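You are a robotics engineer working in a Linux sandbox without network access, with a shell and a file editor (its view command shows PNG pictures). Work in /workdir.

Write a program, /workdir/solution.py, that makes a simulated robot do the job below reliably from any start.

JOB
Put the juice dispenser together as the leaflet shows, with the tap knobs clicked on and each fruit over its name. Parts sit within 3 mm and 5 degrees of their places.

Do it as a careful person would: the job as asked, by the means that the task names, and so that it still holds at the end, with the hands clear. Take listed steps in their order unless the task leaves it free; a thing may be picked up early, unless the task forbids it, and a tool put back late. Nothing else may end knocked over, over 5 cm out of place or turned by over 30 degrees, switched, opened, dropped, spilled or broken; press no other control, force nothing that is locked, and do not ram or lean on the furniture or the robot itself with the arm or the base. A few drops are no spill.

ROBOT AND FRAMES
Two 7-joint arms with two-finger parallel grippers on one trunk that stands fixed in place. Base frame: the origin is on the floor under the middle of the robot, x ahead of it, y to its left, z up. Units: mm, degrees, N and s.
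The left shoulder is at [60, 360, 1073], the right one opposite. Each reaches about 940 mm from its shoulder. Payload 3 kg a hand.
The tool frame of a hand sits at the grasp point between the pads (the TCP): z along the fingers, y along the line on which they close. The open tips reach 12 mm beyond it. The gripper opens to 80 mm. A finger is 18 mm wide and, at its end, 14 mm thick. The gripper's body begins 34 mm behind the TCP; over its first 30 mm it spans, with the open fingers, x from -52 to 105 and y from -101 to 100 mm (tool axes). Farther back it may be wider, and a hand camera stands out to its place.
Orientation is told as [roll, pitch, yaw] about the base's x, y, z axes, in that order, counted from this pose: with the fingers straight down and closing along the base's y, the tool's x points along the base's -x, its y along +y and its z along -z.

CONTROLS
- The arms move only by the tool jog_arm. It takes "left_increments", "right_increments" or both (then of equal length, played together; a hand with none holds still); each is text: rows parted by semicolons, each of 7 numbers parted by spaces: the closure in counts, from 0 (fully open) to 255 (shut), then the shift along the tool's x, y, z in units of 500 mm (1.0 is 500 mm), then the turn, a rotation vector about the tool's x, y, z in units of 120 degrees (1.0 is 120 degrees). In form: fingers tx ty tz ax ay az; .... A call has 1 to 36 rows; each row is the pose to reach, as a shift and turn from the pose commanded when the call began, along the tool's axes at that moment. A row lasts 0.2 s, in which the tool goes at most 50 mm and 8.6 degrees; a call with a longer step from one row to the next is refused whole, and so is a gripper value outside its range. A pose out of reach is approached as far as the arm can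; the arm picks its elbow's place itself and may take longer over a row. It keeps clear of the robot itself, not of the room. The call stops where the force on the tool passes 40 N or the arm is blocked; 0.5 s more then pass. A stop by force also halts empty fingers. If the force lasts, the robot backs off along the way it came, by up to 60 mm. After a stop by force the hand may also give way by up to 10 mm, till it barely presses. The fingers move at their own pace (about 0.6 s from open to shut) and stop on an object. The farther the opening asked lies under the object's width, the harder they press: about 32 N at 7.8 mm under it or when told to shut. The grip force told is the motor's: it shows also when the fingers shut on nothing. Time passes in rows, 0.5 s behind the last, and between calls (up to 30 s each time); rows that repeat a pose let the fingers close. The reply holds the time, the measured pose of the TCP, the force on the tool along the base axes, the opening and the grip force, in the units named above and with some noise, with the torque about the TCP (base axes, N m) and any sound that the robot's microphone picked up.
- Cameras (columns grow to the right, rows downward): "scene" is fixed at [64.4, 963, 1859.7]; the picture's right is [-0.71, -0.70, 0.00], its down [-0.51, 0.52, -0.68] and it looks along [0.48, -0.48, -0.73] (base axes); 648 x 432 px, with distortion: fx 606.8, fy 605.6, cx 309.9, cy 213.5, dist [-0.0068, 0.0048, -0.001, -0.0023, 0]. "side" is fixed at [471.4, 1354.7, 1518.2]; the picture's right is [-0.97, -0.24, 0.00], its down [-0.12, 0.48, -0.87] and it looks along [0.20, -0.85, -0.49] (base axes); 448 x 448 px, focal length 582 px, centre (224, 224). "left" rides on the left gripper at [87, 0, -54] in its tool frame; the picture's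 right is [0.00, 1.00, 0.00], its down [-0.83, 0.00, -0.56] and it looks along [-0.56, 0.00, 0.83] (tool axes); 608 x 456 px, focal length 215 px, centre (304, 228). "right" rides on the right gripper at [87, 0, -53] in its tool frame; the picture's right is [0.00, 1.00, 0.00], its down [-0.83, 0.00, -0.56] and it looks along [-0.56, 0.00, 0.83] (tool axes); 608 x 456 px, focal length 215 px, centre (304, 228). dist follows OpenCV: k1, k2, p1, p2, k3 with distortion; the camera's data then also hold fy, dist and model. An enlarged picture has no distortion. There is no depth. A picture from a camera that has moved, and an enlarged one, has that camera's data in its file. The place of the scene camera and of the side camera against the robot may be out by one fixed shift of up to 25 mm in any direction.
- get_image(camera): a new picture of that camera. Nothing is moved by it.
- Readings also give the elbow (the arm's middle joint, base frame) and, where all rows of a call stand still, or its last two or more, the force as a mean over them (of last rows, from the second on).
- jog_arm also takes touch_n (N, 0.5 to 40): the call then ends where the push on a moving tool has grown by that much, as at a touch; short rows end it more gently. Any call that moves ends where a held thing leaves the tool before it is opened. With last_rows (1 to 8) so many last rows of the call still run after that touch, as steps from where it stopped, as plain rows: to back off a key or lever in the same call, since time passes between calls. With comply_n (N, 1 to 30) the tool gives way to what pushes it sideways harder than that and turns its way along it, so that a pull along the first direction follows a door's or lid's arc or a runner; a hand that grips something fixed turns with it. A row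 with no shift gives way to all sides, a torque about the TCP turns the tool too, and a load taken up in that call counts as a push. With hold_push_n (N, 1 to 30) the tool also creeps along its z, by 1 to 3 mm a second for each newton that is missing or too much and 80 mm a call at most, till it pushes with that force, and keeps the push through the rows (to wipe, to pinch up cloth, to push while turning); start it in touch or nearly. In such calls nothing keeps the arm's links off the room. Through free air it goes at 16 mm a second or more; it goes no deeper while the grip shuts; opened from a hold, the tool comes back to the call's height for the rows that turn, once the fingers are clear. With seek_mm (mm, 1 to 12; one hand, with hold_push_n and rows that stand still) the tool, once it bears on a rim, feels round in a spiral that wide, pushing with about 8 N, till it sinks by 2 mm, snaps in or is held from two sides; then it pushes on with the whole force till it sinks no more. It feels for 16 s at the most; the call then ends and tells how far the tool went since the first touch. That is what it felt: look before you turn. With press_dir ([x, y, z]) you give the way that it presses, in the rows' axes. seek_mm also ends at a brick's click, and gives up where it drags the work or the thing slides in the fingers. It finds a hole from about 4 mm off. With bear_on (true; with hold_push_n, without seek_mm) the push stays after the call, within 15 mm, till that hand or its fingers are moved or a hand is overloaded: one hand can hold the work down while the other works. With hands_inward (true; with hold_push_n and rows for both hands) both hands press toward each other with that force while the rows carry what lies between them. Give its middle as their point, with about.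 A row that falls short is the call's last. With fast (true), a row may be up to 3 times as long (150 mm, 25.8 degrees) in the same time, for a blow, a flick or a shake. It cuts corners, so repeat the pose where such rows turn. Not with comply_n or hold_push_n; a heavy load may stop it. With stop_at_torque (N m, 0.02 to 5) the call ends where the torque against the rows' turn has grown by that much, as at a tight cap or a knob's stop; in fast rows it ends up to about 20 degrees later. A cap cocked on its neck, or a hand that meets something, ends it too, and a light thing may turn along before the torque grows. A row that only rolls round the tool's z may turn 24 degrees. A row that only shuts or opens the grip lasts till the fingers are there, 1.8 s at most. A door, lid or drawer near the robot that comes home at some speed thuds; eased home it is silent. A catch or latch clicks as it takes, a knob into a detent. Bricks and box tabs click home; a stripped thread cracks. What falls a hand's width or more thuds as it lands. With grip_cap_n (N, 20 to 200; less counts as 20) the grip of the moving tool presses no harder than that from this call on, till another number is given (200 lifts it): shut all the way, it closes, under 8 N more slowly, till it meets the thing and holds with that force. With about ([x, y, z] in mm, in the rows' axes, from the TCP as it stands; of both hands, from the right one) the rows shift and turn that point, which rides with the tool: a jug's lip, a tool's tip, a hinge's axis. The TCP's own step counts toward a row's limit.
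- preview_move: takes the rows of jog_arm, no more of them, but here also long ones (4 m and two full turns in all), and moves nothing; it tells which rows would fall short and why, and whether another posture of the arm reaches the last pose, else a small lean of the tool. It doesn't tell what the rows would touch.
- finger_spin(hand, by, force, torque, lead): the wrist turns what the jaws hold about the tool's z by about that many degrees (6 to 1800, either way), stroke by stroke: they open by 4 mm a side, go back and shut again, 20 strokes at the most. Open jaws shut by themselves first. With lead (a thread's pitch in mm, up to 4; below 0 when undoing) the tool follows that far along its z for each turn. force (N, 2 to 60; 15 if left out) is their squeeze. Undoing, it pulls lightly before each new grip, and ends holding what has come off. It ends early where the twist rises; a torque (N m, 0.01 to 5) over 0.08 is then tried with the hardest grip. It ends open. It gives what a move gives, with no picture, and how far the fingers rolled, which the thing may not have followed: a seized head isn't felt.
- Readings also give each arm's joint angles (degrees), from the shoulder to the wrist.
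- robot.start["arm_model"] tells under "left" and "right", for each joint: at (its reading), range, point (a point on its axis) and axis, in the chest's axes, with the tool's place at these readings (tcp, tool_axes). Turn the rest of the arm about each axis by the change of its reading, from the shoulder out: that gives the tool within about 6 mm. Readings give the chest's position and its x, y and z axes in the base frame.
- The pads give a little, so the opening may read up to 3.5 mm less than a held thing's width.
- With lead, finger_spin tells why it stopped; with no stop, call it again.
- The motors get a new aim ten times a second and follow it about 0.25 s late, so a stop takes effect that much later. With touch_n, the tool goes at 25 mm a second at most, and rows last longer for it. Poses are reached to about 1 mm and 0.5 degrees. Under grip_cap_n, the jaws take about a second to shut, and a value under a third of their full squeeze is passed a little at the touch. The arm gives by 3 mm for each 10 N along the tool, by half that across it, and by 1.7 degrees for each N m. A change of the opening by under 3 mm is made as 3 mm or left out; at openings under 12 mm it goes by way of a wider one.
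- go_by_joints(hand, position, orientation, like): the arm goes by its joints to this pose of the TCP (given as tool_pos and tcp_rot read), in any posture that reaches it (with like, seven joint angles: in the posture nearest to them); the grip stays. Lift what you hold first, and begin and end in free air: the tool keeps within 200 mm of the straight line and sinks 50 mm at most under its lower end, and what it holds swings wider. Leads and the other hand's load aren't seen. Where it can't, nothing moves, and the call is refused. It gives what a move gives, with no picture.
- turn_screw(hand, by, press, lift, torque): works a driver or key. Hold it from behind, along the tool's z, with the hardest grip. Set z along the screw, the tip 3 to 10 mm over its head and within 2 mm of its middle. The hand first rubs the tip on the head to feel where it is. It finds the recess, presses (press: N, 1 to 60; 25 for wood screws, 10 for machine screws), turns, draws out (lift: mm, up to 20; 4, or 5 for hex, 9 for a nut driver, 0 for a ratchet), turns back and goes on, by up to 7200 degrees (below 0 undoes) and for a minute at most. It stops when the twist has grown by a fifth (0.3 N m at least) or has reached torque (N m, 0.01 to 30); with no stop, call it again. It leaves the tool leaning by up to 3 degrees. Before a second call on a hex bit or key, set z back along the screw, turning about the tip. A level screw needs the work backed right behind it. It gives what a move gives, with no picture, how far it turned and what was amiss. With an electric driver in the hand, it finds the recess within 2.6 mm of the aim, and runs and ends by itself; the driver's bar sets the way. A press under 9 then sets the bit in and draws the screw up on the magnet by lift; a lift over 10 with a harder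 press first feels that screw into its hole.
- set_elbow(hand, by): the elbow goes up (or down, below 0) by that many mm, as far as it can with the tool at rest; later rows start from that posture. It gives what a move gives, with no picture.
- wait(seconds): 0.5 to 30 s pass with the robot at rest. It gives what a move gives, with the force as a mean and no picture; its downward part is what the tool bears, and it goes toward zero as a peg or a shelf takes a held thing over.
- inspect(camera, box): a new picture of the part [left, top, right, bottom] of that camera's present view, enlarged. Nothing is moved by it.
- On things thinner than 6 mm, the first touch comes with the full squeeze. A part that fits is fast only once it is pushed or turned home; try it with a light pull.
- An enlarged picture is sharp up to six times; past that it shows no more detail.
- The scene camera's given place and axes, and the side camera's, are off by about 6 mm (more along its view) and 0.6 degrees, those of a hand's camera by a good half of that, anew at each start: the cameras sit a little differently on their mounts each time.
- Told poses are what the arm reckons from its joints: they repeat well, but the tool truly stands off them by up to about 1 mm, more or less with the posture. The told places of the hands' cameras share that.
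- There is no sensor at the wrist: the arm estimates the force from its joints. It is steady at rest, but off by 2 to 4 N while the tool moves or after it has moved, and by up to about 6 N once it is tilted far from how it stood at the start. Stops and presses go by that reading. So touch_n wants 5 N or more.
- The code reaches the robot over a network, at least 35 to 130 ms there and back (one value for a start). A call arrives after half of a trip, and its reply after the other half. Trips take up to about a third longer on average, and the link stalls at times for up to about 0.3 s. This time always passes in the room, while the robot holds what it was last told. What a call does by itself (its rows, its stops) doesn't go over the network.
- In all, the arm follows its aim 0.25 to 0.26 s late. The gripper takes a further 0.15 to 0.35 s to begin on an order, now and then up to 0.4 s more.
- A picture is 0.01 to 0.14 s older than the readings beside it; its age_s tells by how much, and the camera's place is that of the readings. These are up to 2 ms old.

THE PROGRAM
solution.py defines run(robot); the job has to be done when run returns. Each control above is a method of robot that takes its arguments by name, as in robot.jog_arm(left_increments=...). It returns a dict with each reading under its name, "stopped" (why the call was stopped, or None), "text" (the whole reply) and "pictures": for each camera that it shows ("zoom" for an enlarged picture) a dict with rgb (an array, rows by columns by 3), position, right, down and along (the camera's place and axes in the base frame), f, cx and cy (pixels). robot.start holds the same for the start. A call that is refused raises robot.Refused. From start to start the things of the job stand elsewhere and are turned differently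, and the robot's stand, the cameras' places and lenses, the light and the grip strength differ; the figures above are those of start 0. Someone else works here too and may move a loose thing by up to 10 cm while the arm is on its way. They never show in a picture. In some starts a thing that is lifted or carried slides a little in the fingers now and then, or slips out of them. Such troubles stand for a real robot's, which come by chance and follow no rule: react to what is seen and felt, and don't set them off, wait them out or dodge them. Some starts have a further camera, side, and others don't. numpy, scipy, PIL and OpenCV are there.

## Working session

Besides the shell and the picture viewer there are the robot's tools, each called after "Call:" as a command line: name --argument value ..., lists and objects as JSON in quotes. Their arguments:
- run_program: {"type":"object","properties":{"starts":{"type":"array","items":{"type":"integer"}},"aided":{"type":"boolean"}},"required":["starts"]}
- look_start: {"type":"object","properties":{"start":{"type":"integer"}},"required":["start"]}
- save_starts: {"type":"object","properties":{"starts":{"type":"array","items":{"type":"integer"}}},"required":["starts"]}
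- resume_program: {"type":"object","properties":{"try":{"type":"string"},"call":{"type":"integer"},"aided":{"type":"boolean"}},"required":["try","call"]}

Start 0 reads:
time: 0.0
left_tool_pos: [616.0, 234.2, 1164.6]
left_tcp_rot: [0.0, 0.0, -0.1]
left_ft_force: [-0.1, -0.1, -0.1]
left_torque: [0.03, -0.03, 0.01]
left_width: 80.1
left_grasp_force: 0.0
left_joint angles: [7.7, 1.3, 5.0, 103.1, -0.1, 75.6, 12.7]
left_elbow: [147.0, 341.2, 1387.0]
right_tool_pos: [491.9, -196.2, 1158.7]
right_tcp_rot: [0.1, 0.1, -0.2]
right_ft_force: [0.1, 0.0, 0.1]
right_torque: [0.01, -0.01, -0.03]
right_width: 80.1
right_grasp_force: 0.1
right_joint angles: [10.8, -17.9, 8.8, 124.7, 2.9, 73.1, 18.5]
right_elbow: [38.0, -351.0, 1398.9]
chest position: [0.1, -0.1, 1073.0]
chest axes: [[1.0, -0.0004, 0.0], [0.0004, 1.0, 0.0], [0.0, 0.0, 1.0]]
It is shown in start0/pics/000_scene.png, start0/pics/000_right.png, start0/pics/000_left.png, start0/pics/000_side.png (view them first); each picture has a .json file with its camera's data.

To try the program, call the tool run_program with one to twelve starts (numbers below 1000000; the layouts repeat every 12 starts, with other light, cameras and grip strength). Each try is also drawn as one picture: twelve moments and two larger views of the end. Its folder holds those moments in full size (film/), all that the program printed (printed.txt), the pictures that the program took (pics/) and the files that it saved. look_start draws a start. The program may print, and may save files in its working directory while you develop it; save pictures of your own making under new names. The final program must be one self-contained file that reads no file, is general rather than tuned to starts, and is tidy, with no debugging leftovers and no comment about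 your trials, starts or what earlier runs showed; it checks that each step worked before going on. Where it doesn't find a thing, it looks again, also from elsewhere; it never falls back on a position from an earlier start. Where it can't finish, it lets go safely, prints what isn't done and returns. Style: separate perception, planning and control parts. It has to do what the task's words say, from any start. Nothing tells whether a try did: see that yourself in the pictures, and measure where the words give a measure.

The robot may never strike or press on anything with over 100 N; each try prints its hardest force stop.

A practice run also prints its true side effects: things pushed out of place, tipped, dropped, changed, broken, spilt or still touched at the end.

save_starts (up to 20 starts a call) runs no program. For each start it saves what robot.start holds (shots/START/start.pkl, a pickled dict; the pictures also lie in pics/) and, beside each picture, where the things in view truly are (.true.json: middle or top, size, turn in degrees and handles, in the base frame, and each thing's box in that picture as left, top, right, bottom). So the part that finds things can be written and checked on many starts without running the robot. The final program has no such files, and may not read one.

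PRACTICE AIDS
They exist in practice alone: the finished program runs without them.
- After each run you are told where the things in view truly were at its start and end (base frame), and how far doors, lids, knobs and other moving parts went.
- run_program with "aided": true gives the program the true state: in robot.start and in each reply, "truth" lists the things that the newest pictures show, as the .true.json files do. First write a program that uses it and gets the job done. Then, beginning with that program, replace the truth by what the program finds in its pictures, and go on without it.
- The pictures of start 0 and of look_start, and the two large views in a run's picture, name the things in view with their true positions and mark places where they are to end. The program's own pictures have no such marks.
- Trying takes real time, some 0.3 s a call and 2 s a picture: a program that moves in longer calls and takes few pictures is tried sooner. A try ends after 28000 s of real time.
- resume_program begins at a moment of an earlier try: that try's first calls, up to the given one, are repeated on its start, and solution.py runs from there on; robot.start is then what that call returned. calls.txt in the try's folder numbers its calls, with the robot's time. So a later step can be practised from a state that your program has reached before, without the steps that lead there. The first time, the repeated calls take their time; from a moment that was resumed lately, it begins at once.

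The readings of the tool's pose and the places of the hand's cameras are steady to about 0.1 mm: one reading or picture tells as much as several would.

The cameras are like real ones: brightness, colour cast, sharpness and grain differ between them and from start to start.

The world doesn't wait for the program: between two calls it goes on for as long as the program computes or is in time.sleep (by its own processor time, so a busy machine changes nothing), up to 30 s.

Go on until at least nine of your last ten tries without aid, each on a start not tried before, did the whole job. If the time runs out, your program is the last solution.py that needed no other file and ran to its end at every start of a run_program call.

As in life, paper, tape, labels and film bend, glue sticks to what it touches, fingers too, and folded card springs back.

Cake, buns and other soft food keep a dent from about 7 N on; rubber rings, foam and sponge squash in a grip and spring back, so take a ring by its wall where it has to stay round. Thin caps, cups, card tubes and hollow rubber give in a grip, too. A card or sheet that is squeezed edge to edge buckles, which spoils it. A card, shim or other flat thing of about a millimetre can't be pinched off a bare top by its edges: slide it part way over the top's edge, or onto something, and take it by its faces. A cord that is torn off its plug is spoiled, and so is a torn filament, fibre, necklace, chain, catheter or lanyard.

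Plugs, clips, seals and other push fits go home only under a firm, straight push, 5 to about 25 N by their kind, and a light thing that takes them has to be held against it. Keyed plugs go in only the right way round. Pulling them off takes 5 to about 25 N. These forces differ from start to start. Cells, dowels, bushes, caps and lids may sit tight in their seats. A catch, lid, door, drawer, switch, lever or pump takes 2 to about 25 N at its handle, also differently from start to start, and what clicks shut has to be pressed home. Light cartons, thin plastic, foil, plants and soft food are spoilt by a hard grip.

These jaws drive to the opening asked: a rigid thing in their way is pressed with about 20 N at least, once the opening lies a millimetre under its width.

```bash
cd /workdir && ls -laR . | head -50 && cat start0/pics/*.json && nproc && free -g && python3 -c "import cv2, scipy, numpy; print(cv2.__version__, scipy.__version__, numpy.__version__)"
```

```text
.:
total 16
drwxr-xr-x  4 agent agent 4096 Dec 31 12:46 .
drwxr-xr-x 22 root  root  4096 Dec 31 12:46 ..
drwxr-xr-x  2 agent agent 4096 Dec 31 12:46 pics
drwxr-xr-x  3 agent agent 4096 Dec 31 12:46 start0

./pics:
total 8
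drwxr-xr-x 2 agent agent 4096 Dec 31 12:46 .
drwxr-xr-x 4 agent agent 4096 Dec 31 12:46 ..

./start0:
total 12
drwxr-xr-x 3 agent agent 4096 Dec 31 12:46 .
drwxr-xr-x 4 agent agent 4096 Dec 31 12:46 ..
drwxr-xr-x 2 agent agent 4096 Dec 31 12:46 pics

./start0/pics:
total 1496
drwxr-xr-x 2 agent agent   4096 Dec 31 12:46 .
drwxr-xr-x 3 agent agent   4096 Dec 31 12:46 ..
-rw-r--r-- 1 agent agent    195 Jan  1  1970 000_left.json
-rw-r--r-- 1 agent agent 401621 Jan  1  1970 000_left.png
-rw-r--r-- 1 agent agent    195 Jan  1  1970 000_right.json
-rw-r--r-- 1 agent agent 360666 Jan  1  1970 000_right.png
-rw-r--r-- 1 agent agent    275 Jan  1  1970 000_scene.json
-rw-r--r-- 1 agent agent 410971 Jan  1  1970 000_scene.png
-rw-r--r-- 1 agent agent    197 Jan  1  1970 000_side.json
-rw-r--r-- 1 agent agent 323236 Jan  1  1970 000_side.png
{"position": [529.7, 235.7, 1217.8], "right": [0.0026, 1.0, -0.0004], "down": [0.8271, -0.0019, 0.5622], "along": [0.5622, -0.0018, -0.8271], "f": 214.6, "cx": 304.0, "cy": 228.0, "age_s": 0.017}{"position": [404.1, -196.4, 1212.3], "right": [0.0036, 1.0, 0.0004], "down": [0.8276, -0.0031, 0.5612], "along": [0.5612, -0.0017, -0.8276], "f": 214.6, "cx": 304.0, "cy": 228.0, "age_s": 0.033}{"position": [64.4, 963.0, 1859.7], "right": [-0.7123, -0.7019, 0.0], "down": [-0.5148, 0.5224, -0.6798], "along": [0.4771, -0.4842, -0.7334], "f": 606.8, "cx": 309.9, "cy": 213.5, "fy": 605.6, "dist": [-0.0068, 0.0048, -0.001, -0.0023, 0], "model": "radial", "age_s": 0.053}{"position": [471.4, 1354.7, 1518.2], "right": [-0.972, -0.2351, 0.0], "down": [-0.1153, 0.4765, -0.8716], "along": [0.2049, -0.8472, -0.4902], "f": 581.6, "cx": 224.0, "cy": 224.0, "age_s": 0.059}2
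               total        used        free      shared  buff/cache   available
Mem:               3           0           3           0           0           3
Swap:              0           0           0
4.12.0 1.16.1 2.3.5
```

View /workdir/start0/pics/000_scene.png

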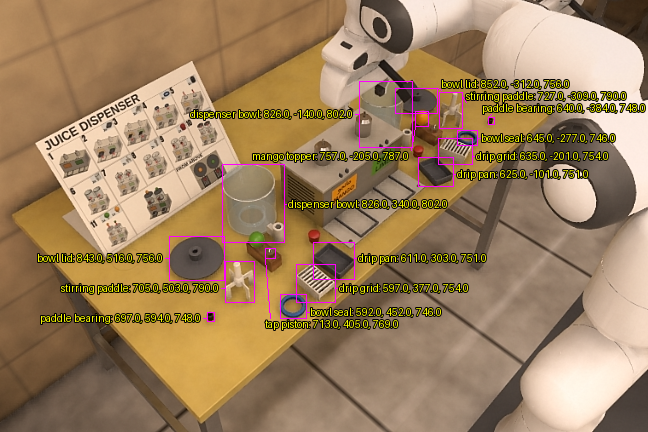

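View /workdir/start0/pics/000_right.png

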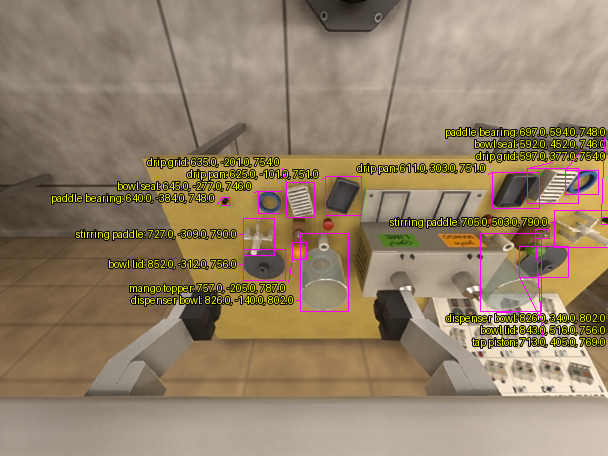

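View /workdir/start0/pics/000_left.png

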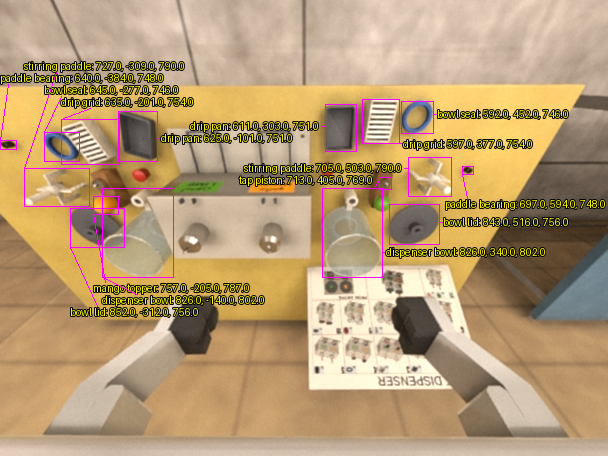

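View /workdir/start0/pics/000_side.png

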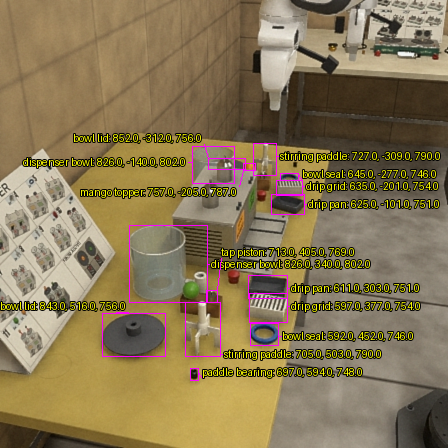

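Call:
save_starts --starts '[0,1,2,3,4,5,6,7,8,9,10,11]'

```text
shots/0: start.pkl, pics/000_scene.true.json, pics/000_right.true.json, pics/000_left.true.json, pics/000_side.true.json
shots/1: start.pkl, pics/000_scene.true.json, pics/000_right.true.json, pics/000_left.true.json, pics/000_side.true.json
shots/2: start.pkl, pics/000_scene.true.json, pics/000_right.true.json, pics/000_left.true.json, pics/000_side.true.json
shots/3: start.pkl, pics/000_scene.true.json, pics/000_right.true.json, pics/000_left.true.json, pics/000_side.true.json
shots/4: start.pkl, pics/000_scene.true.json, pics/000_right.true.json, pics/000_left.true.json, pics/000_side.true.json
shots/5: start.pkl, pics/000_scene.true.json, pics/000_right.true.json, pics/000_left.true.json, pics/000_side.true.json
shots/6: start.pkl, pics/000_scene.true.json, pics/000_right.true.json, pics/000_left.true.json, pics/000_side.true.json
shots/7: start.pkl, pics/000_scene.true.json, pics/000_right.true.json, pics/000_left.true.json, pics/000_side.true.json
shots/8: start.pkl, pics/000_scene.true.json, pics/000_right.true.json, pics/000_left.true.json, pics/000_side.true.json
shots/9: start.pkl, pics/000_scene.true.json, pics/000_right.true.json, pics/000_left.true.json, pics/000_side.true.json
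shots/10: start.pkl, pics/000_scene.true.json, pics/000_right.true.json, pics/000_left.true.json, pics/000_side.true.json
shots/11: start.pkl, pics/000_scene.true.json, pics/000_right.true.json, pics/000_left.true.json, pics/000_side.true.json
```

```bash
cd /workdir && ls -R shots | head -40; cat shots/0/pics/*scene.true.json
```

```text
shots:
0
1
10
11
2
3
4
5
6
7
8
9

shots/0:
pics
start.pkl

shots/0/pics:
000_left.json
000_left.png
000_left.true.json
000_right.json
000_right.png
000_right.true.json
000_scene.json
000_scene.png
000_scene.true.json
000_side.json
000_side.png
000_side.true.json

shots/1:
pics
start.pkl

shots/1/pics:
000_left.json
000_left.png
000_left.true.json
{"time_s": 0.0, "things": [{"name": "drip pan", "centre": [611.0, 303.0, 751.0], "size": [56.0, 80.0, 22.0], "yaw": -87.0, "tilt": 0, "foot_top_z": [740.0, 762.0], "box": [313, 242, 354, 279]}, {"name": "drip grid", "centre": [597.0, 377.0, 754.0], "size": [48.0, 72.0, 28.0], "yaw": -91.0, "tilt": 0, "foot_top_z": [740.0, 768.0], "box": [296, 264, 335, 302]}, {"name": "bowl seal", "centre": [592.0, 452.0, 746.0], "size": [55.0, 55.0, 12.0], "yaw": -98.0, "tilt": 0, "foot_top_z": [740.0, 752.0], "box": [280, 294, 306, 318]}, {"name": "paddle bearing", "centre": [697.0, 594.0, 748.0], "size": [13.0, 13.0, 16.0], "yaw": -63.0, "tilt": 0, "foot_top_z": [740.0, 756.0], "box": [207, 312, 214, 321]}, {"name": "dispenser bowl", "centre": [826.0, 340.0, 802.0], "size": [119.0, 167.0, 125.0], "yaw": -90.0, "tilt": 0, "foot_top_z": [740.0, 865.0], "box": [222, 164, 284, 242]}, {"name": "stirring paddle", "centre": [705.0, 503.0, 790.0], "size": [72.0, 72.0, 100.0], "yaw": -95.0, "tilt": 0, "foot_top_z": [740.0, 840.0], "box": [225, 261, 254, 302]}, {"name": "bowl lid", "centre": [843.0, 516.0, 756.0], "size":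 [124.0, 124.0, 33.0], "yaw": -74.0, "tilt": 0, "foot_top_z": [740.0, 773.0], "box": [169, 236, 224, 280]}, {"name": "tap piston", "centre": [713.0, 405.0, 769.0], "size": [22.0, 22.0, 55.0], "yaw": -90.0, "tilt": 0, "foot_top_z": [742.0, 797.0], "box": [265, 248, 275, 258]}, {"name": "mango topper", "centre": [757.0, -205.0, 787.0], "size": [36.0, 36.0, 59.0], "yaw": -90.0, "tilt": 0, "foot_top_z": [758.0, 817.0], "box": [415, 111, 428, 126]}, {"name": "drip pan", "centre": [625.0, -101.0, 751.0], "size": [56.0, 80.0, 22.0], "yaw": -108.0, "tilt": 0, "foot_top_z": [740.0, 762.0], "box": [418, 157, 453, 186]}, {"name": "drip grid", "centre": [635.0, -201.0, 754.0], "size": [48.0, 72.0, 28.0], "yaw": -76.0, "tilt": 0, "foot_top_z": [740.0, 768.0], "box": [438, 138, 472, 164]}, {"name": "bowl seal", "centre": [645.0, -277.0, 746.0], "size": [55.0, 55.0, 12.0], "yaw": -91.0, "tilt": 0, "foot_top_z": [740.0, 752.0], "box": [457, 130, 477, 145]}, {"name": "paddle bearing", "centre": [640.0, -384.0, 748.0], "size": [13.0, 13.0, 16.0], "yaw": -67.0, "tilt": 0, "foot_top_z": [740.0, 756.0], "box": [488, 117, 494, 124]}, {"name": "dispenser bowl", "centre": [826.0, -140.0, 802.0], "size": [119.0, 167.0, 125.0], "yaw": -90.0, "tilt": 0, "foot_top_z": [740.0, 865.0], "box": [359, 81, 412, 147]}, {"name": "stirring paddle", "centre": [727.0, -309.0, 790.0], "size": [72.0, 72.0, 100.0], "yaw": -94.0, "tilt": 0, "foot_top_z": [740.0, 840.0], "box": [439, 92, 462, 128]}, {"name": "bowl lid", "centre": [852.0, -312.0, 756.0], "size": [124.0, 124.0, 33.0], "yaw": -90.0, "tilt": 0, "foot_top_z": [740.0, 773.0], "box": [395, 88, 437, 113]}]}
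```

```bash
cd /workdir && cat > showtrue.py <<'E'
import json,glob,sys
for s in sys.argv[1:]:
    print('start',s)
    seen={}
    for f in glob.glob(f'shots/{s}/pics/*.true.json'):
        d=json.load(open(f))
        for k in d:
            if k not in('things','time_s'): print(k,d[k])
        for t in d['things']:
            t=dict(t);t.pop('box',None)
            seen[(t['name'],tuple(t.get('centre',[])))]=t
    for k in sorted(seen): print('  ',*seen[k].values())
E
python3 showtrue.py 0 1 2 3 4 5 6 7 8 9 10 11; python3 -c "
import pickle
d=pickle.load(open('shots/0/start.pkl','rb'))
for k,v in d.items():
    if k!='pictures': print(k,':',v)
for k,v in d['pictures'].items(): print(k,{a:b for a,b in v.items() if a!='rgb'})
"
```

```text
start 0
   bowl lid [843.0, 516.0, 756.0] [124.0, 124.0, 33.0] -74.0 0 [740.0, 773.0]
   bowl lid [852.0, -312.0, 756.0] [124.0, 124.0, 33.0] -90.0 0 [740.0, 773.0]
   bowl seal [592.0, 452.0, 746.0] [55.0, 55.0, 12.0] -98.0 0 [740.0, 752.0]
   bowl seal [645.0, -277.0, 746.0] [55.0, 55.0, 12.0] -91.0 0 [740.0, 752.0]
   dispenser bowl [826.0, -140.0, 802.0] [119.0, 167.0, 125.0] -90.0 0 [740.0, 865.0]
   dispenser bowl [826.0, 340.0, 802.0] [119.0, 167.0, 125.0] -90.0 0 [740.0, 865.0]
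   drip grid [597.0, 377.0, 754.0] [48.0, 72.0, 28.0] -91.0 0 [740.0, 768.0]
   drip grid [635.0, -201.0, 754.0] [48.0, 72.0, 28.0] -76.0 0 [740.0, 768.0]
   drip pan [611.0, 303.0, 751.0] [56.0, 80.0, 22.0] -87.0 0 [740.0, 762.0]
   drip pan [625.0, -101.0, 751.0] [56.0, 80.0, 22.0] -108.0 0 [740.0, 762.0]
   mango topper [757.0, -205.0, 787.0] [36.0, 36.0, 59.0] -90.0 0 [758.0, 817.0]
   paddle bearing [640.0, -384.0, 748.0] [13.0, 13.0, 16.0] -67.0 0 [740.0, 756.0]
   paddle bearing [697.0, 594.0, 748.0] [13.0, 13.0, 16.0] -63.0 0 [740.0, 756.0]
   stirring paddle [705.0, 503.0, 790.0] [72.0, 72.0, 100.0] -95.0 0 [740.0, 840.0]
   stirring paddle [727.0, -309.0, 790.0] [72.0, 72.0, 100.0] -94.0 0 [740.0, 840.0]
   tap piston [713.0, 405.0, 769.0] [22.0, 22.0, 55.0] -90.0 0 [742.0, 797.0]
start 1
   bowl lid [855.0, 407.0, 756.0] [124.0, 124.0, 33.0] -89.0 0 [740.0, 773.0]
   bowl lid [927.0, -396.0, 756.0] [124.0, 124.0, 33.0] -86.0 0 [740.0, 773.0]
   bowl seal [595.0, 380.0, 746.0] [55.0, 55.0, 12.0] -91.0 0 [740.0, 752.0]
   bowl seal [652.0, -393.0, 746.0] [55.0, 55.0, 12.0] -106.0 0 [740.0, 752.0]
   dispenser bowl [826.0, -240.0, 802.0] [119.0, 167.0, 125.0] -90.0 0 [740.0, 865.0]
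   dispenser bowl [826.0, 240.0, 802.0] [119.0, 167.0, 125.0] -90.0 0 [740.0, 865.0]
   drip grid [619.0, 294.0, 754.0] [48.0, 72.0, 28.0] -95.0 0 [740.0, 768.0]
   drip grid [634.0, -292.0, 754.0] [48.0, 72.0, 28.0] -78.0 0 [740.0, 768.0]
   drip pan [626.0, -194.0, 751.0] [56.0, 80.0, 22.0] -113.0 0 [740.0, 762.0]
   drip pan [635.0, 198.0, 751.0] [56.0, 80.0, 22.0] -77.0 0 [740.0, 762.0]
   mango topper [757.0, -305.0, 787.0] [36.0, 36.0, 59.0] -90.0 0 [758.0, 817.0]
   paddle bearing [594.0, -412.0, 748.0] [13.0, 13.0, 16.0] -89.0 0 [740.0, 756.0]
   paddle bearing [666.0, 347.0, 748.0] [13.0, 13.0, 16.0] -111.0 0 [740.0, 756.0]
   stirring paddle [729.0, 399.0, 790.0] [72.0, 72.0, 100.0] -85.0 0 [740.0, 840.0]
   stirring paddle [783.0, -391.0, 790.0] [72.0, 72.0, 100.0] -70.0 0 [740.0, 840.0]
   tap piston [713.0, 305.0, 769.0] [22.0, 22.0, 55.0] -90.0 0 [742.0, 797.0]
start 2
   bowl lid [848.0, 424.0, 756.0] [124.0, 124.0, 33.0] -101.0 0 [740.0, 773.0]
   bowl lid [891.0, -397.0, 756.0] [124.0, 124.0, 33.0] -103.0 0 [740.0, 773.0]
   bowl seal [592.0, 389.0, 746.0] [55.0, 55.0, 12.0] -78.0 0 [740.0, 752.0]
   bowl seal [638.0, -380.0, 746.0] [55.0, 55.0, 12.0] -99.0 0 [740.0, 752.0]
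   dispenser bowl [826.0, -240.0, 802.0] [119.0, 167.0, 125.0] -90.0 0 [740.0, 865.0]
   dispenser bowl [826.0, 240.0, 802.0] [119.0, 167.0, 125.0] -90.0 0 [740.0, 865.0]
   drip grid [606.0, 297.0, 754.0] [48.0, 72.0, 28.0] -89.0 0 [740.0, 768.0]
   drip grid [629.0, -284.0, 754.0] [48.0, 72.0, 28.0] -74.0 0 [740.0, 768.0]
   drip pan [626.0, 209.0, 751.0] [56.0, 80.0, 22.0] -59.0 0 [740.0, 762.0]
   drip pan [630.0, -202.0, 751.0] [56.0, 80.0, 22.0] -92.0 0 [740.0, 762.0]
   mango topper [757.0, -305.0, 787.0] [36.0, 36.0, 59.0] -90.0 0 [758.0, 817.0]
   paddle bearing [571.0, -360.0, 748.0] [13.0, 13.0, 16.0] -121.0 0 [740.0, 756.0]
   paddle bearing [658.0, 463.0, 748.0] [13.0, 13.0, 16.0] -78.0 0 [740.0, 756.0]
   stirring paddle [702.0, 396.0, 790.0] [72.0, 72.0, 100.0] -93.0 0 [740.0, 840.0]
   stirring paddle [733.0, -419.0, 790.0] [72.0, 72.0, 100.0] -99.0 0 [740.0, 840.0]
   tap piston [713.0, 305.0, 769.0] [22.0, 22.0, 55.0] -90.0 0 [742.0, 797.0]
start 3
   bowl lid [842.0, 521.0, 756.0] [124.0, 124.0, 33.0] -93.0 0 [740.0, 773.0]
   bowl lid [861.0, -317.0, 756.0] [124.0, 124.0, 33.0] -105.0 0 [740.0, 773.0]
   bowl seal [600.0, -290.0, 746.0] [55.0, 55.0, 12.0] -81.0 0 [740.0, 752.0]
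   bowl seal [600.0, 489.0, 746.0] [55.0, 55.0, 12.0] -95.0 0 [740.0, 752.0]
   dispenser bowl [826.0, -140.0, 802.0] [119.0, 167.0, 125.0] -90.0 0 [740.0, 865.0]
   dispenser bowl [826.0, 340.0, 802.0] [119.0, 167.0, 125.0] -90.0 0 [740.0, 865.0]
   drip grid [613.0, -207.0, 754.0] [48.0, 72.0, 28.0] -83.0 0 [740.0, 768.0]
   drip grid [628.0, 399.0, 754.0] [48.0, 72.0, 28.0] -88.0 0 [740.0, 768.0]
   drip pan [603.0, 318.0, 751.0] [56.0, 80.0, 22.0] -83.0 0 [740.0, 762.0]
   drip pan [623.0, -100.0, 751.0] [56.0, 80.0, 22.0] -80.0 0 [740.0, 762.0]
   mango topper [757.0, -205.0, 787.0] [36.0, 36.0, 59.0] -90.0 0 [758.0, 817.0]
   paddle bearing [612.0, 595.0, 748.0] [13.0, 13.0, 16.0] -61.0 0 [740.0, 756.0]
   paddle bearing [637.0, -372.0, 748.0] [13.0, 13.0, 16.0] -126.0 0 [740.0, 756.0]
   stirring paddle [704.0, -290.0, 790.0] [72.0, 72.0, 100.0] -93.0 0 [740.0, 840.0]
   stirring paddle [705.0, 519.0, 790.0] [72.0, 72.0, 100.0] -84.0 0 [740.0, 840.0]
   tap piston [713.0, 405.0, 769.0] [22.0, 22.0, 55.0] -90.0 0 [742.0, 797.0]
start 4
   bowl lid [850.0, -422.0, 756.0] [124.0, 124.0, 33.0] -76.0 0 [740.0, 773.0]
   bowl lid [854.0, 398.0, 756.0] [124.0, 124.0, 33.0] -92.0 0 [740.0, 773.0]
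   bowl seal [611.0, -397.0, 746.0] [55.0, 55.0, 12.0] -84.0 0 [740.0, 752.0]
   bowl seal [615.0, 380.0, 746.0] [55.0, 55.0, 12.0] -89.0 0 [740.0, 752.0]
   dispenser bowl [826.0, -240.0, 802.0] [119.0, 167.0, 125.0] -90.0 0 [740.0, 865.0]
   dispenser bowl [826.0, 240.0, 802.0] [119.0, 167.0, 125.0] -90.0 0 [740.0, 865.0]
   drip grid [626.0, -310.0, 754.0] [48.0, 72.0, 28.0] -92.0 0 [740.0, 768.0]
   drip grid [637.0, 304.0, 754.0] [48.0, 72.0, 28.0] -96.0 0 [740.0, 768.0]
   drip pan [610.0, 217.0, 751.0] [56.0, 80.0, 22.0] -109.0 0 [740.0, 762.0]
   drip pan [611.0, -213.0, 751.0] [56.0, 80.0, 22.0] -82.0 0 [740.0, 762.0]
   mango topper [757.0, -305.0, 787.0] [36.0, 36.0, 59.0] -90.0 0 [758.0, 817.0]
   paddle bearing [598.0, -472.0, 748.0] [13.0, 13.0, 16.0] -119.0 0 [740.0, 756.0]
   paddle bearing [744.0, 507.0, 748.0] [13.0, 13.0, 16.0] -95.0 0 [740.0, 756.0]
   stirring paddle [705.0, 439.0, 790.0] [72.0, 72.0, 100.0] -85.0 0 [740.0, 840.0]
   stirring paddle [710.0, -397.0, 790.0] [72.0, 72.0, 100.0] -86.0 0 [740.0, 840.0]
   tap piston [713.0, 305.0, 769.0] [22.0, 22.0, 55.0] -90.0 0 [742.0, 797.0]
start 5
   bowl lid [841.0, 517.0, 756.0] [124.0, 124.0, 33.0] -91.0 0 [740.0, 773.0]
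   bowl lid [894.0, -328.0, 756.0] [124.0, 124.0, 33.0] -76.0 0 [740.0, 773.0]
   bowl seal [590.0, -267.0, 746.0] [55.0, 55.0, 12.0] -87.0 0 [740.0, 752.0]
   bowl seal [602.0, 481.0, 746.0] [55.0, 55.0, 12.0] -67.0 0 [740.0, 752.0]
   dispenser bowl [826.0, -140.0, 802.0] [119.0, 167.0, 125.0] -90.0 0 [740.0, 865.0]
   dispenser bowl [826.0, 340.0, 802.0] [119.0, 167.0, 125.0] -90.0 0 [740.0, 865.0]
   drip grid [611.0, 389.0, 754.0] [48.0, 72.0, 28.0] -86.0 0 [740.0, 768.0]
   drip grid [622.0, -187.0, 754.0] [48.0, 72.0, 28.0] -111.0 0 [740.0, 768.0]
   drip pan [602.0, -96.0, 751.0] [56.0, 80.0, 22.0] -83.0 0 [740.0, 762.0]
   drip pan [633.0, 312.0, 751.0] [56.0, 80.0, 22.0] -90.0 0 [740.0, 762.0]
   mango topper [757.0, -205.0, 787.0] [36.0, 36.0, 59.0] -90.0 0 [758.0, 817.0]
   paddle bearing [597.0, 568.0, 748.0] [13.0, 13.0, 16.0] -98.0 0 [740.0, 756.0]
   paddle bearing [610.0, -324.0, 748.0] [13.0, 13.0, 16.0] -77.0 0 [740.0, 756.0]
   stirring paddle [711.0, 512.0, 790.0] [72.0, 72.0, 100.0] -80.0 0 [740.0, 840.0]
   stirring paddle [716.0, -314.0, 790.0] [72.0, 72.0, 100.0] -68.0 0 [740.0, 840.0]
   tap piston [713.0, 405.0, 769.0] [22.0, 22.0, 55.0] -90.0 0 [742.0, 797.0]
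start 6
   bowl lid [881.0, 494.0, 756.0] [124.0, 124.0, 33.0] -73.0 0 [740.0, 773.0]
   bowl lid [911.0, -326.0, 756.0] [124.0, 124.0, 33.0] -118.0 0 [740.0, 773.0]
   bowl seal [593.0, 502.0, 746.0] [55.0, 55.0, 12.0] -87.0 0 [740.0, 752.0]
   bowl seal [607.0, -275.0, 746.0] [55.0, 55.0, 12.0] -70.0 0 [740.0, 752.0]
   dispenser bowl [826.0, -140.0, 802.0] [119.0, 167.0, 125.0] -90.0 0 [740.0, 865.0]
   dispenser bowl [826.0, 340.0, 802.0] [119.0, 167.0, 125.0] -90.0 0 [740.0, 865.0]
   drip grid [626.0, 403.0, 754.0] [48.0, 72.0, 28.0] -73.0 0 [740.0, 768.0]
   drip grid [640.0, -188.0, 754.0] [48.0, 72.0, 28.0] -94.0 0 [740.0, 768.0]
   drip pan [612.0, -103.0, 751.0] [56.0, 80.0, 22.0] -109.0 0 [740.0, 762.0]
   drip pan [612.0, 320.0, 751.0] [56.0, 80.0, 22.0] -89.0 0 [740.0, 762.0]
   mango topper [757.0, -205.0, 787.0] [36.0, 36.0, 59.0] -90.0 0 [758.0, 817.0]
   paddle bearing [655.0, -405.0, 748.0] [13.0, 13.0, 16.0] -100.0 0 [740.0, 756.0]
   paddle bearing [688.0, 558.0, 748.0] [13.0, 13.0, 16.0] -112.0 0 [740.0, 756.0]
   stirring paddle [716.0, 492.0, 790.0] [72.0, 72.0, 100.0] -91.0 0 [740.0, 840.0]
   stirring paddle [732.0, -318.0, 790.0] [72.0, 72.0, 100.0] -80.0 0 [740.0, 840.0]
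   tap piston [713.0, 405.0, 769.0] [22.0, 22.0, 55.0] -90.0 0 [742.0, 797.0]
start 7
   bowl lid [877.0, -210.0, 756.0] [124.0, 124.0, 33.0] -58.0 0 [740.0, 773.0]
   bowl lid [901.0, 613.0, 756.0] [124.0, 124.0, 33.0] -94.0 0 [740.0, 773.0]
   bowl seal [611.0, -183.0, 746.0] [55.0, 55.0, 12.0] -88.0 0 [740.0, 752.0]
   bowl seal [616.0, 547.0, 746.0] [55.0, 55.0, 12.0] -107.0 0 [740.0, 752.0]
   dispenser bowl [826.0, -40.0, 802.0] [119.0, 167.0, 125.0] -90.0 0 [740.0, 865.0]
   dispenser bowl [826.0, 440.0, 802.0] [119.0, 167.0, 125.0] -90.0 0 [740.0, 865.0]
   drip grid [625.0, -81.0, 754.0] [48.0, 72.0, 28.0] -88.0 0 [740.0, 768.0]
   drip grid [633.0, 470.0, 754.0] [48.0, 72.0, 28.0] -89.0 0 [740.0, 768.0]
   drip pan [619.0, 396.0, 751.0] [56.0, 80.0, 22.0] -88.0 0 [740.0, 762.0]
   drip pan [633.0, -9.0, 751.0] [56.0, 80.0, 22.0] -90.0 0 [740.0, 762.0]
   mango topper [757.0, -105.0, 787.0] [36.0, 36.0, 59.0] -90.0 0 [758.0, 817.0]
   paddle bearing [598.0, -253.0, 748.0] [13.0, 13.0, 16.0] -58.0 0 [740.0, 756.0]
   paddle bearing [741.0, 707.0, 748.0] [13.0, 13.0, 16.0] -122.0 0 [740.0, 756.0]
   stirring paddle [709.0, -203.0, 790.0] [72.0, 72.0, 100.0] -72.0 0 [740.0, 840.0]
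   stirring paddle [712.0, 614.0, 790.0] [72.0, 72.0, 100.0] -104.0 0 [740.0, 840.0]
   tap piston [713.0, 505.0, 769.0] [22.0, 22.0, 55.0] -90.0 0 [742.0, 797.0]
start 8
   bowl lid [894.0, -303.0, 756.0] [124.0, 124.0, 33.0] -75.0 0 [740.0, 773.0]
   bowl lid [906.0, 523.0, 756.0] [124.0, 124.0, 33.0] -102.0 0 [740.0, 773.0]
   bowl seal [599.0, 498.0, 746.0] [55.0, 55.0, 12.0] -99.0 0 [740.0, 752.0]
   bowl seal [610.0, -296.0, 746.0] [55.0, 55.0, 12.0] -100.0 0 [740.0, 752.0]
   dispenser bowl [826.0, -140.0, 802.0] [119.0, 167.0, 125.0] -90.0 0 [740.0, 865.0]
   dispenser bowl [826.0, 340.0, 802.0] [119.0, 167.0, 125.0] -90.0 0 [740.0, 865.0]
   drip grid [613.0, -205.0, 754.0] [48.0, 72.0, 28.0] -103.0 0 [740.0, 768.0]
   drip grid [631.0, 385.0, 754.0] [48.0, 72.0, 28.0] -92.0 0 [740.0, 768.0]
   drip pan [616.0, 305.0, 751.0] [56.0, 80.0, 22.0] -106.0 0 [740.0, 762.0]
   drip pan [632.0, -112.0, 751.0] [56.0, 80.0, 22.0] -111.0 0 [740.0, 762.0]
   mango topper [757.0, -205.0, 787.0] [36.0, 36.0, 59.0] -90.0 0 [758.0, 817.0]
   paddle bearing [613.0, 597.0, 748.0] [13.0, 13.0, 16.0] -65.0 0 [740.0, 756.0]
   paddle bearing [714.0, -408.0, 748.0] [13.0, 13.0, 16.0] -124.0 0 [740.0, 756.0]
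   stirring paddle [707.0, 508.0, 790.0] [72.0, 72.0, 100.0] -84.0 0 [740.0, 840.0]
   stirring paddle [717.0, -320.0, 790.0] [72.0, 72.0, 100.0] -78.0 0 [740.0, 840.0]
   tap piston [713.0, 405.0, 769.0] [22.0, 22.0, 55.0] -90.0 0 [742.0, 797.0]
start 9
   bowl lid [862.0, 544.0, 756.0] [124.0, 124.0, 33.0] -97.0 0 [740.0, 773.0]
   bowl lid [888.0, -318.0, 756.0] [124.0, 124.0, 33.0] -88.0 0 [740.0, 773.0]
   bowl seal [602.0, 496.0, 746.0] [55.0, 55.0, 12.0] -84.0 0 [740.0, 752.0]
   bowl seal [606.0, -286.0, 746.0] [55.0, 55.0, 12.0] -85.0 0 [740.0, 752.0]
   dispenser bowl [826.0, -140.0, 802.0] [119.0, 167.0, 125.0] -90.0 0 [740.0, 865.0]
   dispenser bowl [826.0, 340.0, 802.0] [119.0, 167.0, 125.0] -90.0 0 [740.0, 865.0]
   drip grid [599.0, 394.0, 754.0] [48.0, 72.0, 28.0] -77.0 0 [740.0, 768.0]
   drip grid [626.0, -212.0, 754.0] [48.0, 72.0, 28.0] -83.0 0 [740.0, 768.0]
   drip pan [616.0, -127.0, 751.0] [56.0, 80.0, 22.0] -84.0 0 [740.0, 762.0]
   drip pan [634.0, 304.0, 751.0] [56.0, 80.0, 22.0] -92.0 0 [740.0, 762.0]
   mango topper [757.0, -205.0, 787.0] [36.0, 36.0, 59.0] -90.0 0 [758.0, 817.0]
   paddle bearing [708.0, 591.0, 748.0] [13.0, 13.0, 16.0] -105.0 0 [740.0, 756.0]
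   paddle bearing [734.0, -395.0, 748.0] [13.0, 13.0, 16.0] -91.0 0 [740.0, 756.0]
   stirring paddle [700.0, 491.0, 790.0] [72.0, 72.0, 100.0] -95.0 0 [740.0, 840.0]
   stirring paddle [754.0, -295.0, 790.0] [72.0, 72.0, 100.0] -83.0 0 [740.0, 840.0]
   tap piston [713.0, 405.0, 769.0] [22.0, 22.0, 55.0] -90.0 0 [742.0, 797.0]
start 10
   bowl lid [844.0, -431.0, 756.0] [124.0, 124.0, 33.0] -94.0 0 [740.0, 773.0]
   bowl lid [873.0, 413.0, 756.0] [124.0, 124.0, 33.0] -101.0 0 [740.0, 773.0]
   bowl seal [597.0, -392.0, 746.0] [55.0, 55.0, 12.0] -84.0 0 [740.0, 752.0]
   bowl seal [611.0, 355.0, 746.0] [55.0, 55.0, 12.0] -92.0 0 [740.0, 752.0]
   dispenser bowl [826.0, -240.0, 802.0] [119.0, 167.0, 125.0] -90.0 0 [740.0, 865.0]
   dispenser bowl [826.0, 240.0, 802.0] [119.0, 167.0, 125.0] -90.0 0 [740.0, 865.0]
   drip grid [631.0, 269.0, 754.0] [48.0, 72.0, 28.0] -88.0 0 [740.0, 768.0]
   drip grid [637.0, -312.0, 754.0] [48.0, 72.0, 28.0] -90.0 0 [740.0, 768.0]
   drip pan [633.0, -229.0, 751.0] [56.0, 80.0, 22.0] -90.0 0 [740.0, 762.0]
   drip pan [635.0, 192.0, 751.0] [56.0, 80.0, 22.0] -93.0 0 [740.0, 762.0]
   mango topper [757.0, -305.0, 787.0] [36.0, 36.0, 59.0] -90.0 0 [758.0, 817.0]
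   paddle bearing [574.0, 436.0, 748.0] [13.0, 13.0, 16.0] -58.0 0 [740.0, 756.0]
   paddle bearing [674.0, -366.0, 748.0] [13.0, 13.0, 16.0] -121.0 0 [740.0, 756.0]
   stirring paddle [704.0, 432.0, 790.0] [72.0, 72.0, 100.0] -85.0 0 [740.0, 840.0]
   stirring paddle [714.0, -441.0, 790.0] [72.0, 72.0, 100.0] -84.0 0 [740.0, 840.0]
   tap piston [713.0, 305.0, 769.0] [22.0, 22.0, 55.0] -90.0 0 [742.0, 797.0]
start 11
   bowl lid [851.0, 531.0, 756.0] [124.0, 124.0, 33.0] -92.0 0 [740.0, 773.0]
   bowl lid [855.0, -322.0, 756.0] [124.0, 124.0, 33.0] -90.0 0 [740.0, 773.0]
   bowl seal [593.0, -280.0, 746.0] [55.0, 55.0, 12.0] -86.0 0 [740.0, 752.0]
   bowl seal [622.0, 486.0, 746.0] [55.0, 55.0, 12.0] -72.0 0 [740.0, 752.0]
   dispenser bowl [826.0, -140.0, 802.0] [119.0, 167.0, 125.0] -90.0 0 [740.0, 865.0]
   dispenser bowl [826.0, 340.0, 802.0] [119.0, 167.0, 125.0] -90.0 0 [740.0, 865.0]
   drip grid [599.0, 405.0, 754.0] [48.0, 72.0, 28.0] -99.0 0 [740.0, 768.0]
   drip grid [632.0, -187.0, 754.0] [48.0, 72.0, 28.0] -105.0 0 [740.0, 768.0]
   drip pan [599.0, 293.0, 751.0] [56.0, 80.0, 22.0] -86.0 0 [740.0, 762.0]
   drip pan [638.0, -90.0, 751.0] [56.0, 80.0, 22.0] -91.0 0 [740.0, 762.0]
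   mango topper [757.0, -205.0, 787.0] [36.0, 36.0, 59.0] -90.0 0 [758.0, 817.0]
   paddle bearing [613.0, 544.0, 748.0] [13.0, 13.0, 16.0] -99.0 0 [740.0, 756.0]
   paddle bearing [688.0, -246.0, 748.0] [13.0, 13.0, 16.0] -101.0 0 [740.0, 756.0]
   stirring paddle [721.0, 531.0, 790.0] [72.0, 72.0, 100.0] -64.0 0 [740.0, 840.0]
   stirring paddle [722.0, -325.0, 790.0] [72.0, 72.0, 100.0] -106.0 0 [740.0, 840.0]
   tap piston [713.0, 405.0, 769.0] [22.0, 22.0, 55.0] -90.0 0 [742.0, 797.0]
stopped : None
text : time: 0.0
left_tool_pos: [616.0, 234.2, 1164.6]
left_tcp_rot: [0.0, 0.0, -0.1]
left_ft_force: [-0.1, -0.1, -0.1]
left_torque: [0.03, -0.03, 0.01]
left_width: 80.1
left_grasp_force: 0.0
left_joint angles: [7.7, 1.3, 5.0, 103.1, -0.1, 75.6, 12.7]
left_elbow: [147.0, 341.2, 1387.0]
right_tool_pos: [491.9, -196.2, 1158.7]
right_tcp_rot: [0.1, 0.1, -0.2]
right_ft_force: [0.1, 0.0, 0.1]
right_torque: [0.01, -0.01, -0.03]
right_width: 80.1
right_grasp_force: 0.1
right_joint angles: [10.8, -17.9, 8.8, 124.7, 2.9, 73.1, 18.5]
right_elbow: [38.0, -351.0, 1398.9]
chest position: [0.1, -0.1, 1073.0]
chest axes: [[1.0, -0.0004, 0.0], [0.0004, 1.0, 0.0], [0.0, 0.0, 1.0]]
time : 0.0
left_tool_pos : [616.0, 234.2, 1164.6]
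left_tcp_rot : [0.0, 0.0, -0.1]
left_ft_force : [-0.1, -0.1, -0.1]
left_torque : [0.03, -0.03, 0.01]
left_width : 80.1
left_grasp_force : 0.0
left_joint angles : [7.7, 1.3, 5.0, 103.1, -0.1, 75.6, 12.7]
left_elbow : [147.0, 341.2, 1387.0]
right_tool_pos : [491.9, -196.2, 1158.7]
right_tcp_rot : [0.1, 0.1, -0.2]
right_ft_force : [0.1, 0.0, 0.1]
right_torque : [0.01, -0.01, -0.03]
right_width : 80.1
right_grasp_force : 0.1
right_joint angles : [10.8, -17.9, 8.8, 124.7, 2.9, 73.1, 18.5]
right_elbow : [38.0, -351.0, 1398.9]
chest position : [0.1, -0.1, 1073.0]
chest axes : [[1.0, -0.0004, 0.0], [0.0004, 1.0, 0.0], [0.0, 0.0, 1.0]]
arm_model : {'left': {'at': [7.74, 1.26, 5.04, 103.12, -0.13, 75.6, 12.74], 'range': [[-164.0, 164.0], [-99.0, 99.0], [-164.0, 164.0], [6.0, 174.0], [-164.0, 164.0], [-33.0, 179.0], [-209.0, 119.0]], 'point': [[60.0, 360.0, 0.0], [60.0, 360.0, 0.0], [66.9, 359.1, 315.9], [147.3, 340.8, 314.1], [530.0, 253.9, 298.7], [530.0, 253.9, 298.7], [615.9, 234.4, 191.7]], 'axis': [[0.0, 0.0, -1.0], [0.1347, 0.9909, 0.0], [-0.0217, 0.003, -0.9998], [0.2213, 0.9752, -0.0019], [-0.9446, 0.2148, 0.2483], [0.2218, 0.9751, 0.0003], [-0.0004, -0.0002, 1.0]], 'slides': [False, False, False, False, False, False, False], 'tcp': [615.9, 234.5, 91.7], 'tool_axes': [[-1.0, 0.0014, -0.0004], [0.0014, 1.0, 0.0002], [0.0004, 0.0002, -1.0]]}, 'right': {'at': [10.83, -17.9, 8.79, 124.66, 2.88, 73.1, 18.49], 'range': [[-164.0, 164.0], [-99.0, 99.0], [-164.0, 164.0], [6.0, 174.0], [-164.0, 164.0], [-33.0, 179.0], [-209.0, 119.0]], 'point': [[60.0, -360.0, 0.0], [60.0, -360.0, 0.0], [-35.4, -378.2, 300.7], [38.4, -351.3, 325.8], [408.5, -224.0, 292.7], [408.5, -224.0, 292.7], [492.0, -196.2, 185.7]], 'axis': [[0.0, 0.0, 1.0], [-0.1878, 0.9822, 0.0], [-0.3019, -0.0577, 0.9516], [-0.3285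, 0.9433, -0.047], [0.9078, 0.3016, -0.2913], [-0.315, 0.9491, 0.0012], [-0.0009, 0.0009, -1.0]], 'slides': [False, False, False, False, False, False, False], 'tcp': [491.9, -196.1, 85.7], 'tool_axes': [[-1.0, 0.0023, 0.0009], [0.0023, 1.0, 0.0009], [-0.0009, 0.0009, -1.0]]}}
scene {'position': array([  64.4,  963. , 1859.7]), 'right': array([-0.7123, -0.7019,  0.    ]), 'down': array([-0.5148,  0.5224, -0.6798]), 'along': array([ 0.4771, -0.4842, -0.7334]), 'f': 606.8, 'cx': 309.9, 'cy': 213.5, 'fy': 605.6, 'dist': array([-0.0068,  0.0048, -0.001 , -0.0023,  0.    ]), 'model': 'radial', 'age_s': 0.053}
right {'position': array([ 404.1, -196.4, 1212.3]), 'right': array([3.6e-03, 1.0e+00, 4.0e-04]), 'down': array([ 0.8276, -0.0031,  0.5612]), 'along': array([ 0.5612, -0.0017, -0.8276]), 'f': 214.6, 'cx': 304.0, 'cy': 228.0, 'age_s': 0.033}
left {'position': array([ 529.7,  235.7, 1217.8]), 'right': array([ 2.6e-03,  1.0e+00, -4.0e-04]), 'down': array([ 0.8271, -0.0019,  0.5622]), 'along': array([ 0.5622, -0.0018, -0.8271]), 'f': 214.6, 'cx': 304.0, 'cy': 228.0, 'age_s': 0.017}
side {'position': array([ 471.4, 1354.7, 1518.2]), 'right': array([-0.972 , -0.2351,  0.    ]), 'down': array([-0.1153,  0.4765, -0.8716]), 'along': array([ 0.2049, -0.8472, -0.4902]), 'f': 581.6, 'cx': 224.0, 'cy': 224.0, 'age_s': 0.059}
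```

```bash
cd /workdir && python3 -c "
from PIL import Image
for cam,(w,h) in (('scene',(648,432)),('left',(608,456))):
    M=Image.new('RGB',(w*3,h*4))
    for s in range(12):
        M.paste(Image.open(f'shots/{s}/pics/000_{cam}.png'),((s%3)*w,(s//3)*h))
    M.save(f'/tmp/m_{cam}.png')
"
```

```text
(no output)
```

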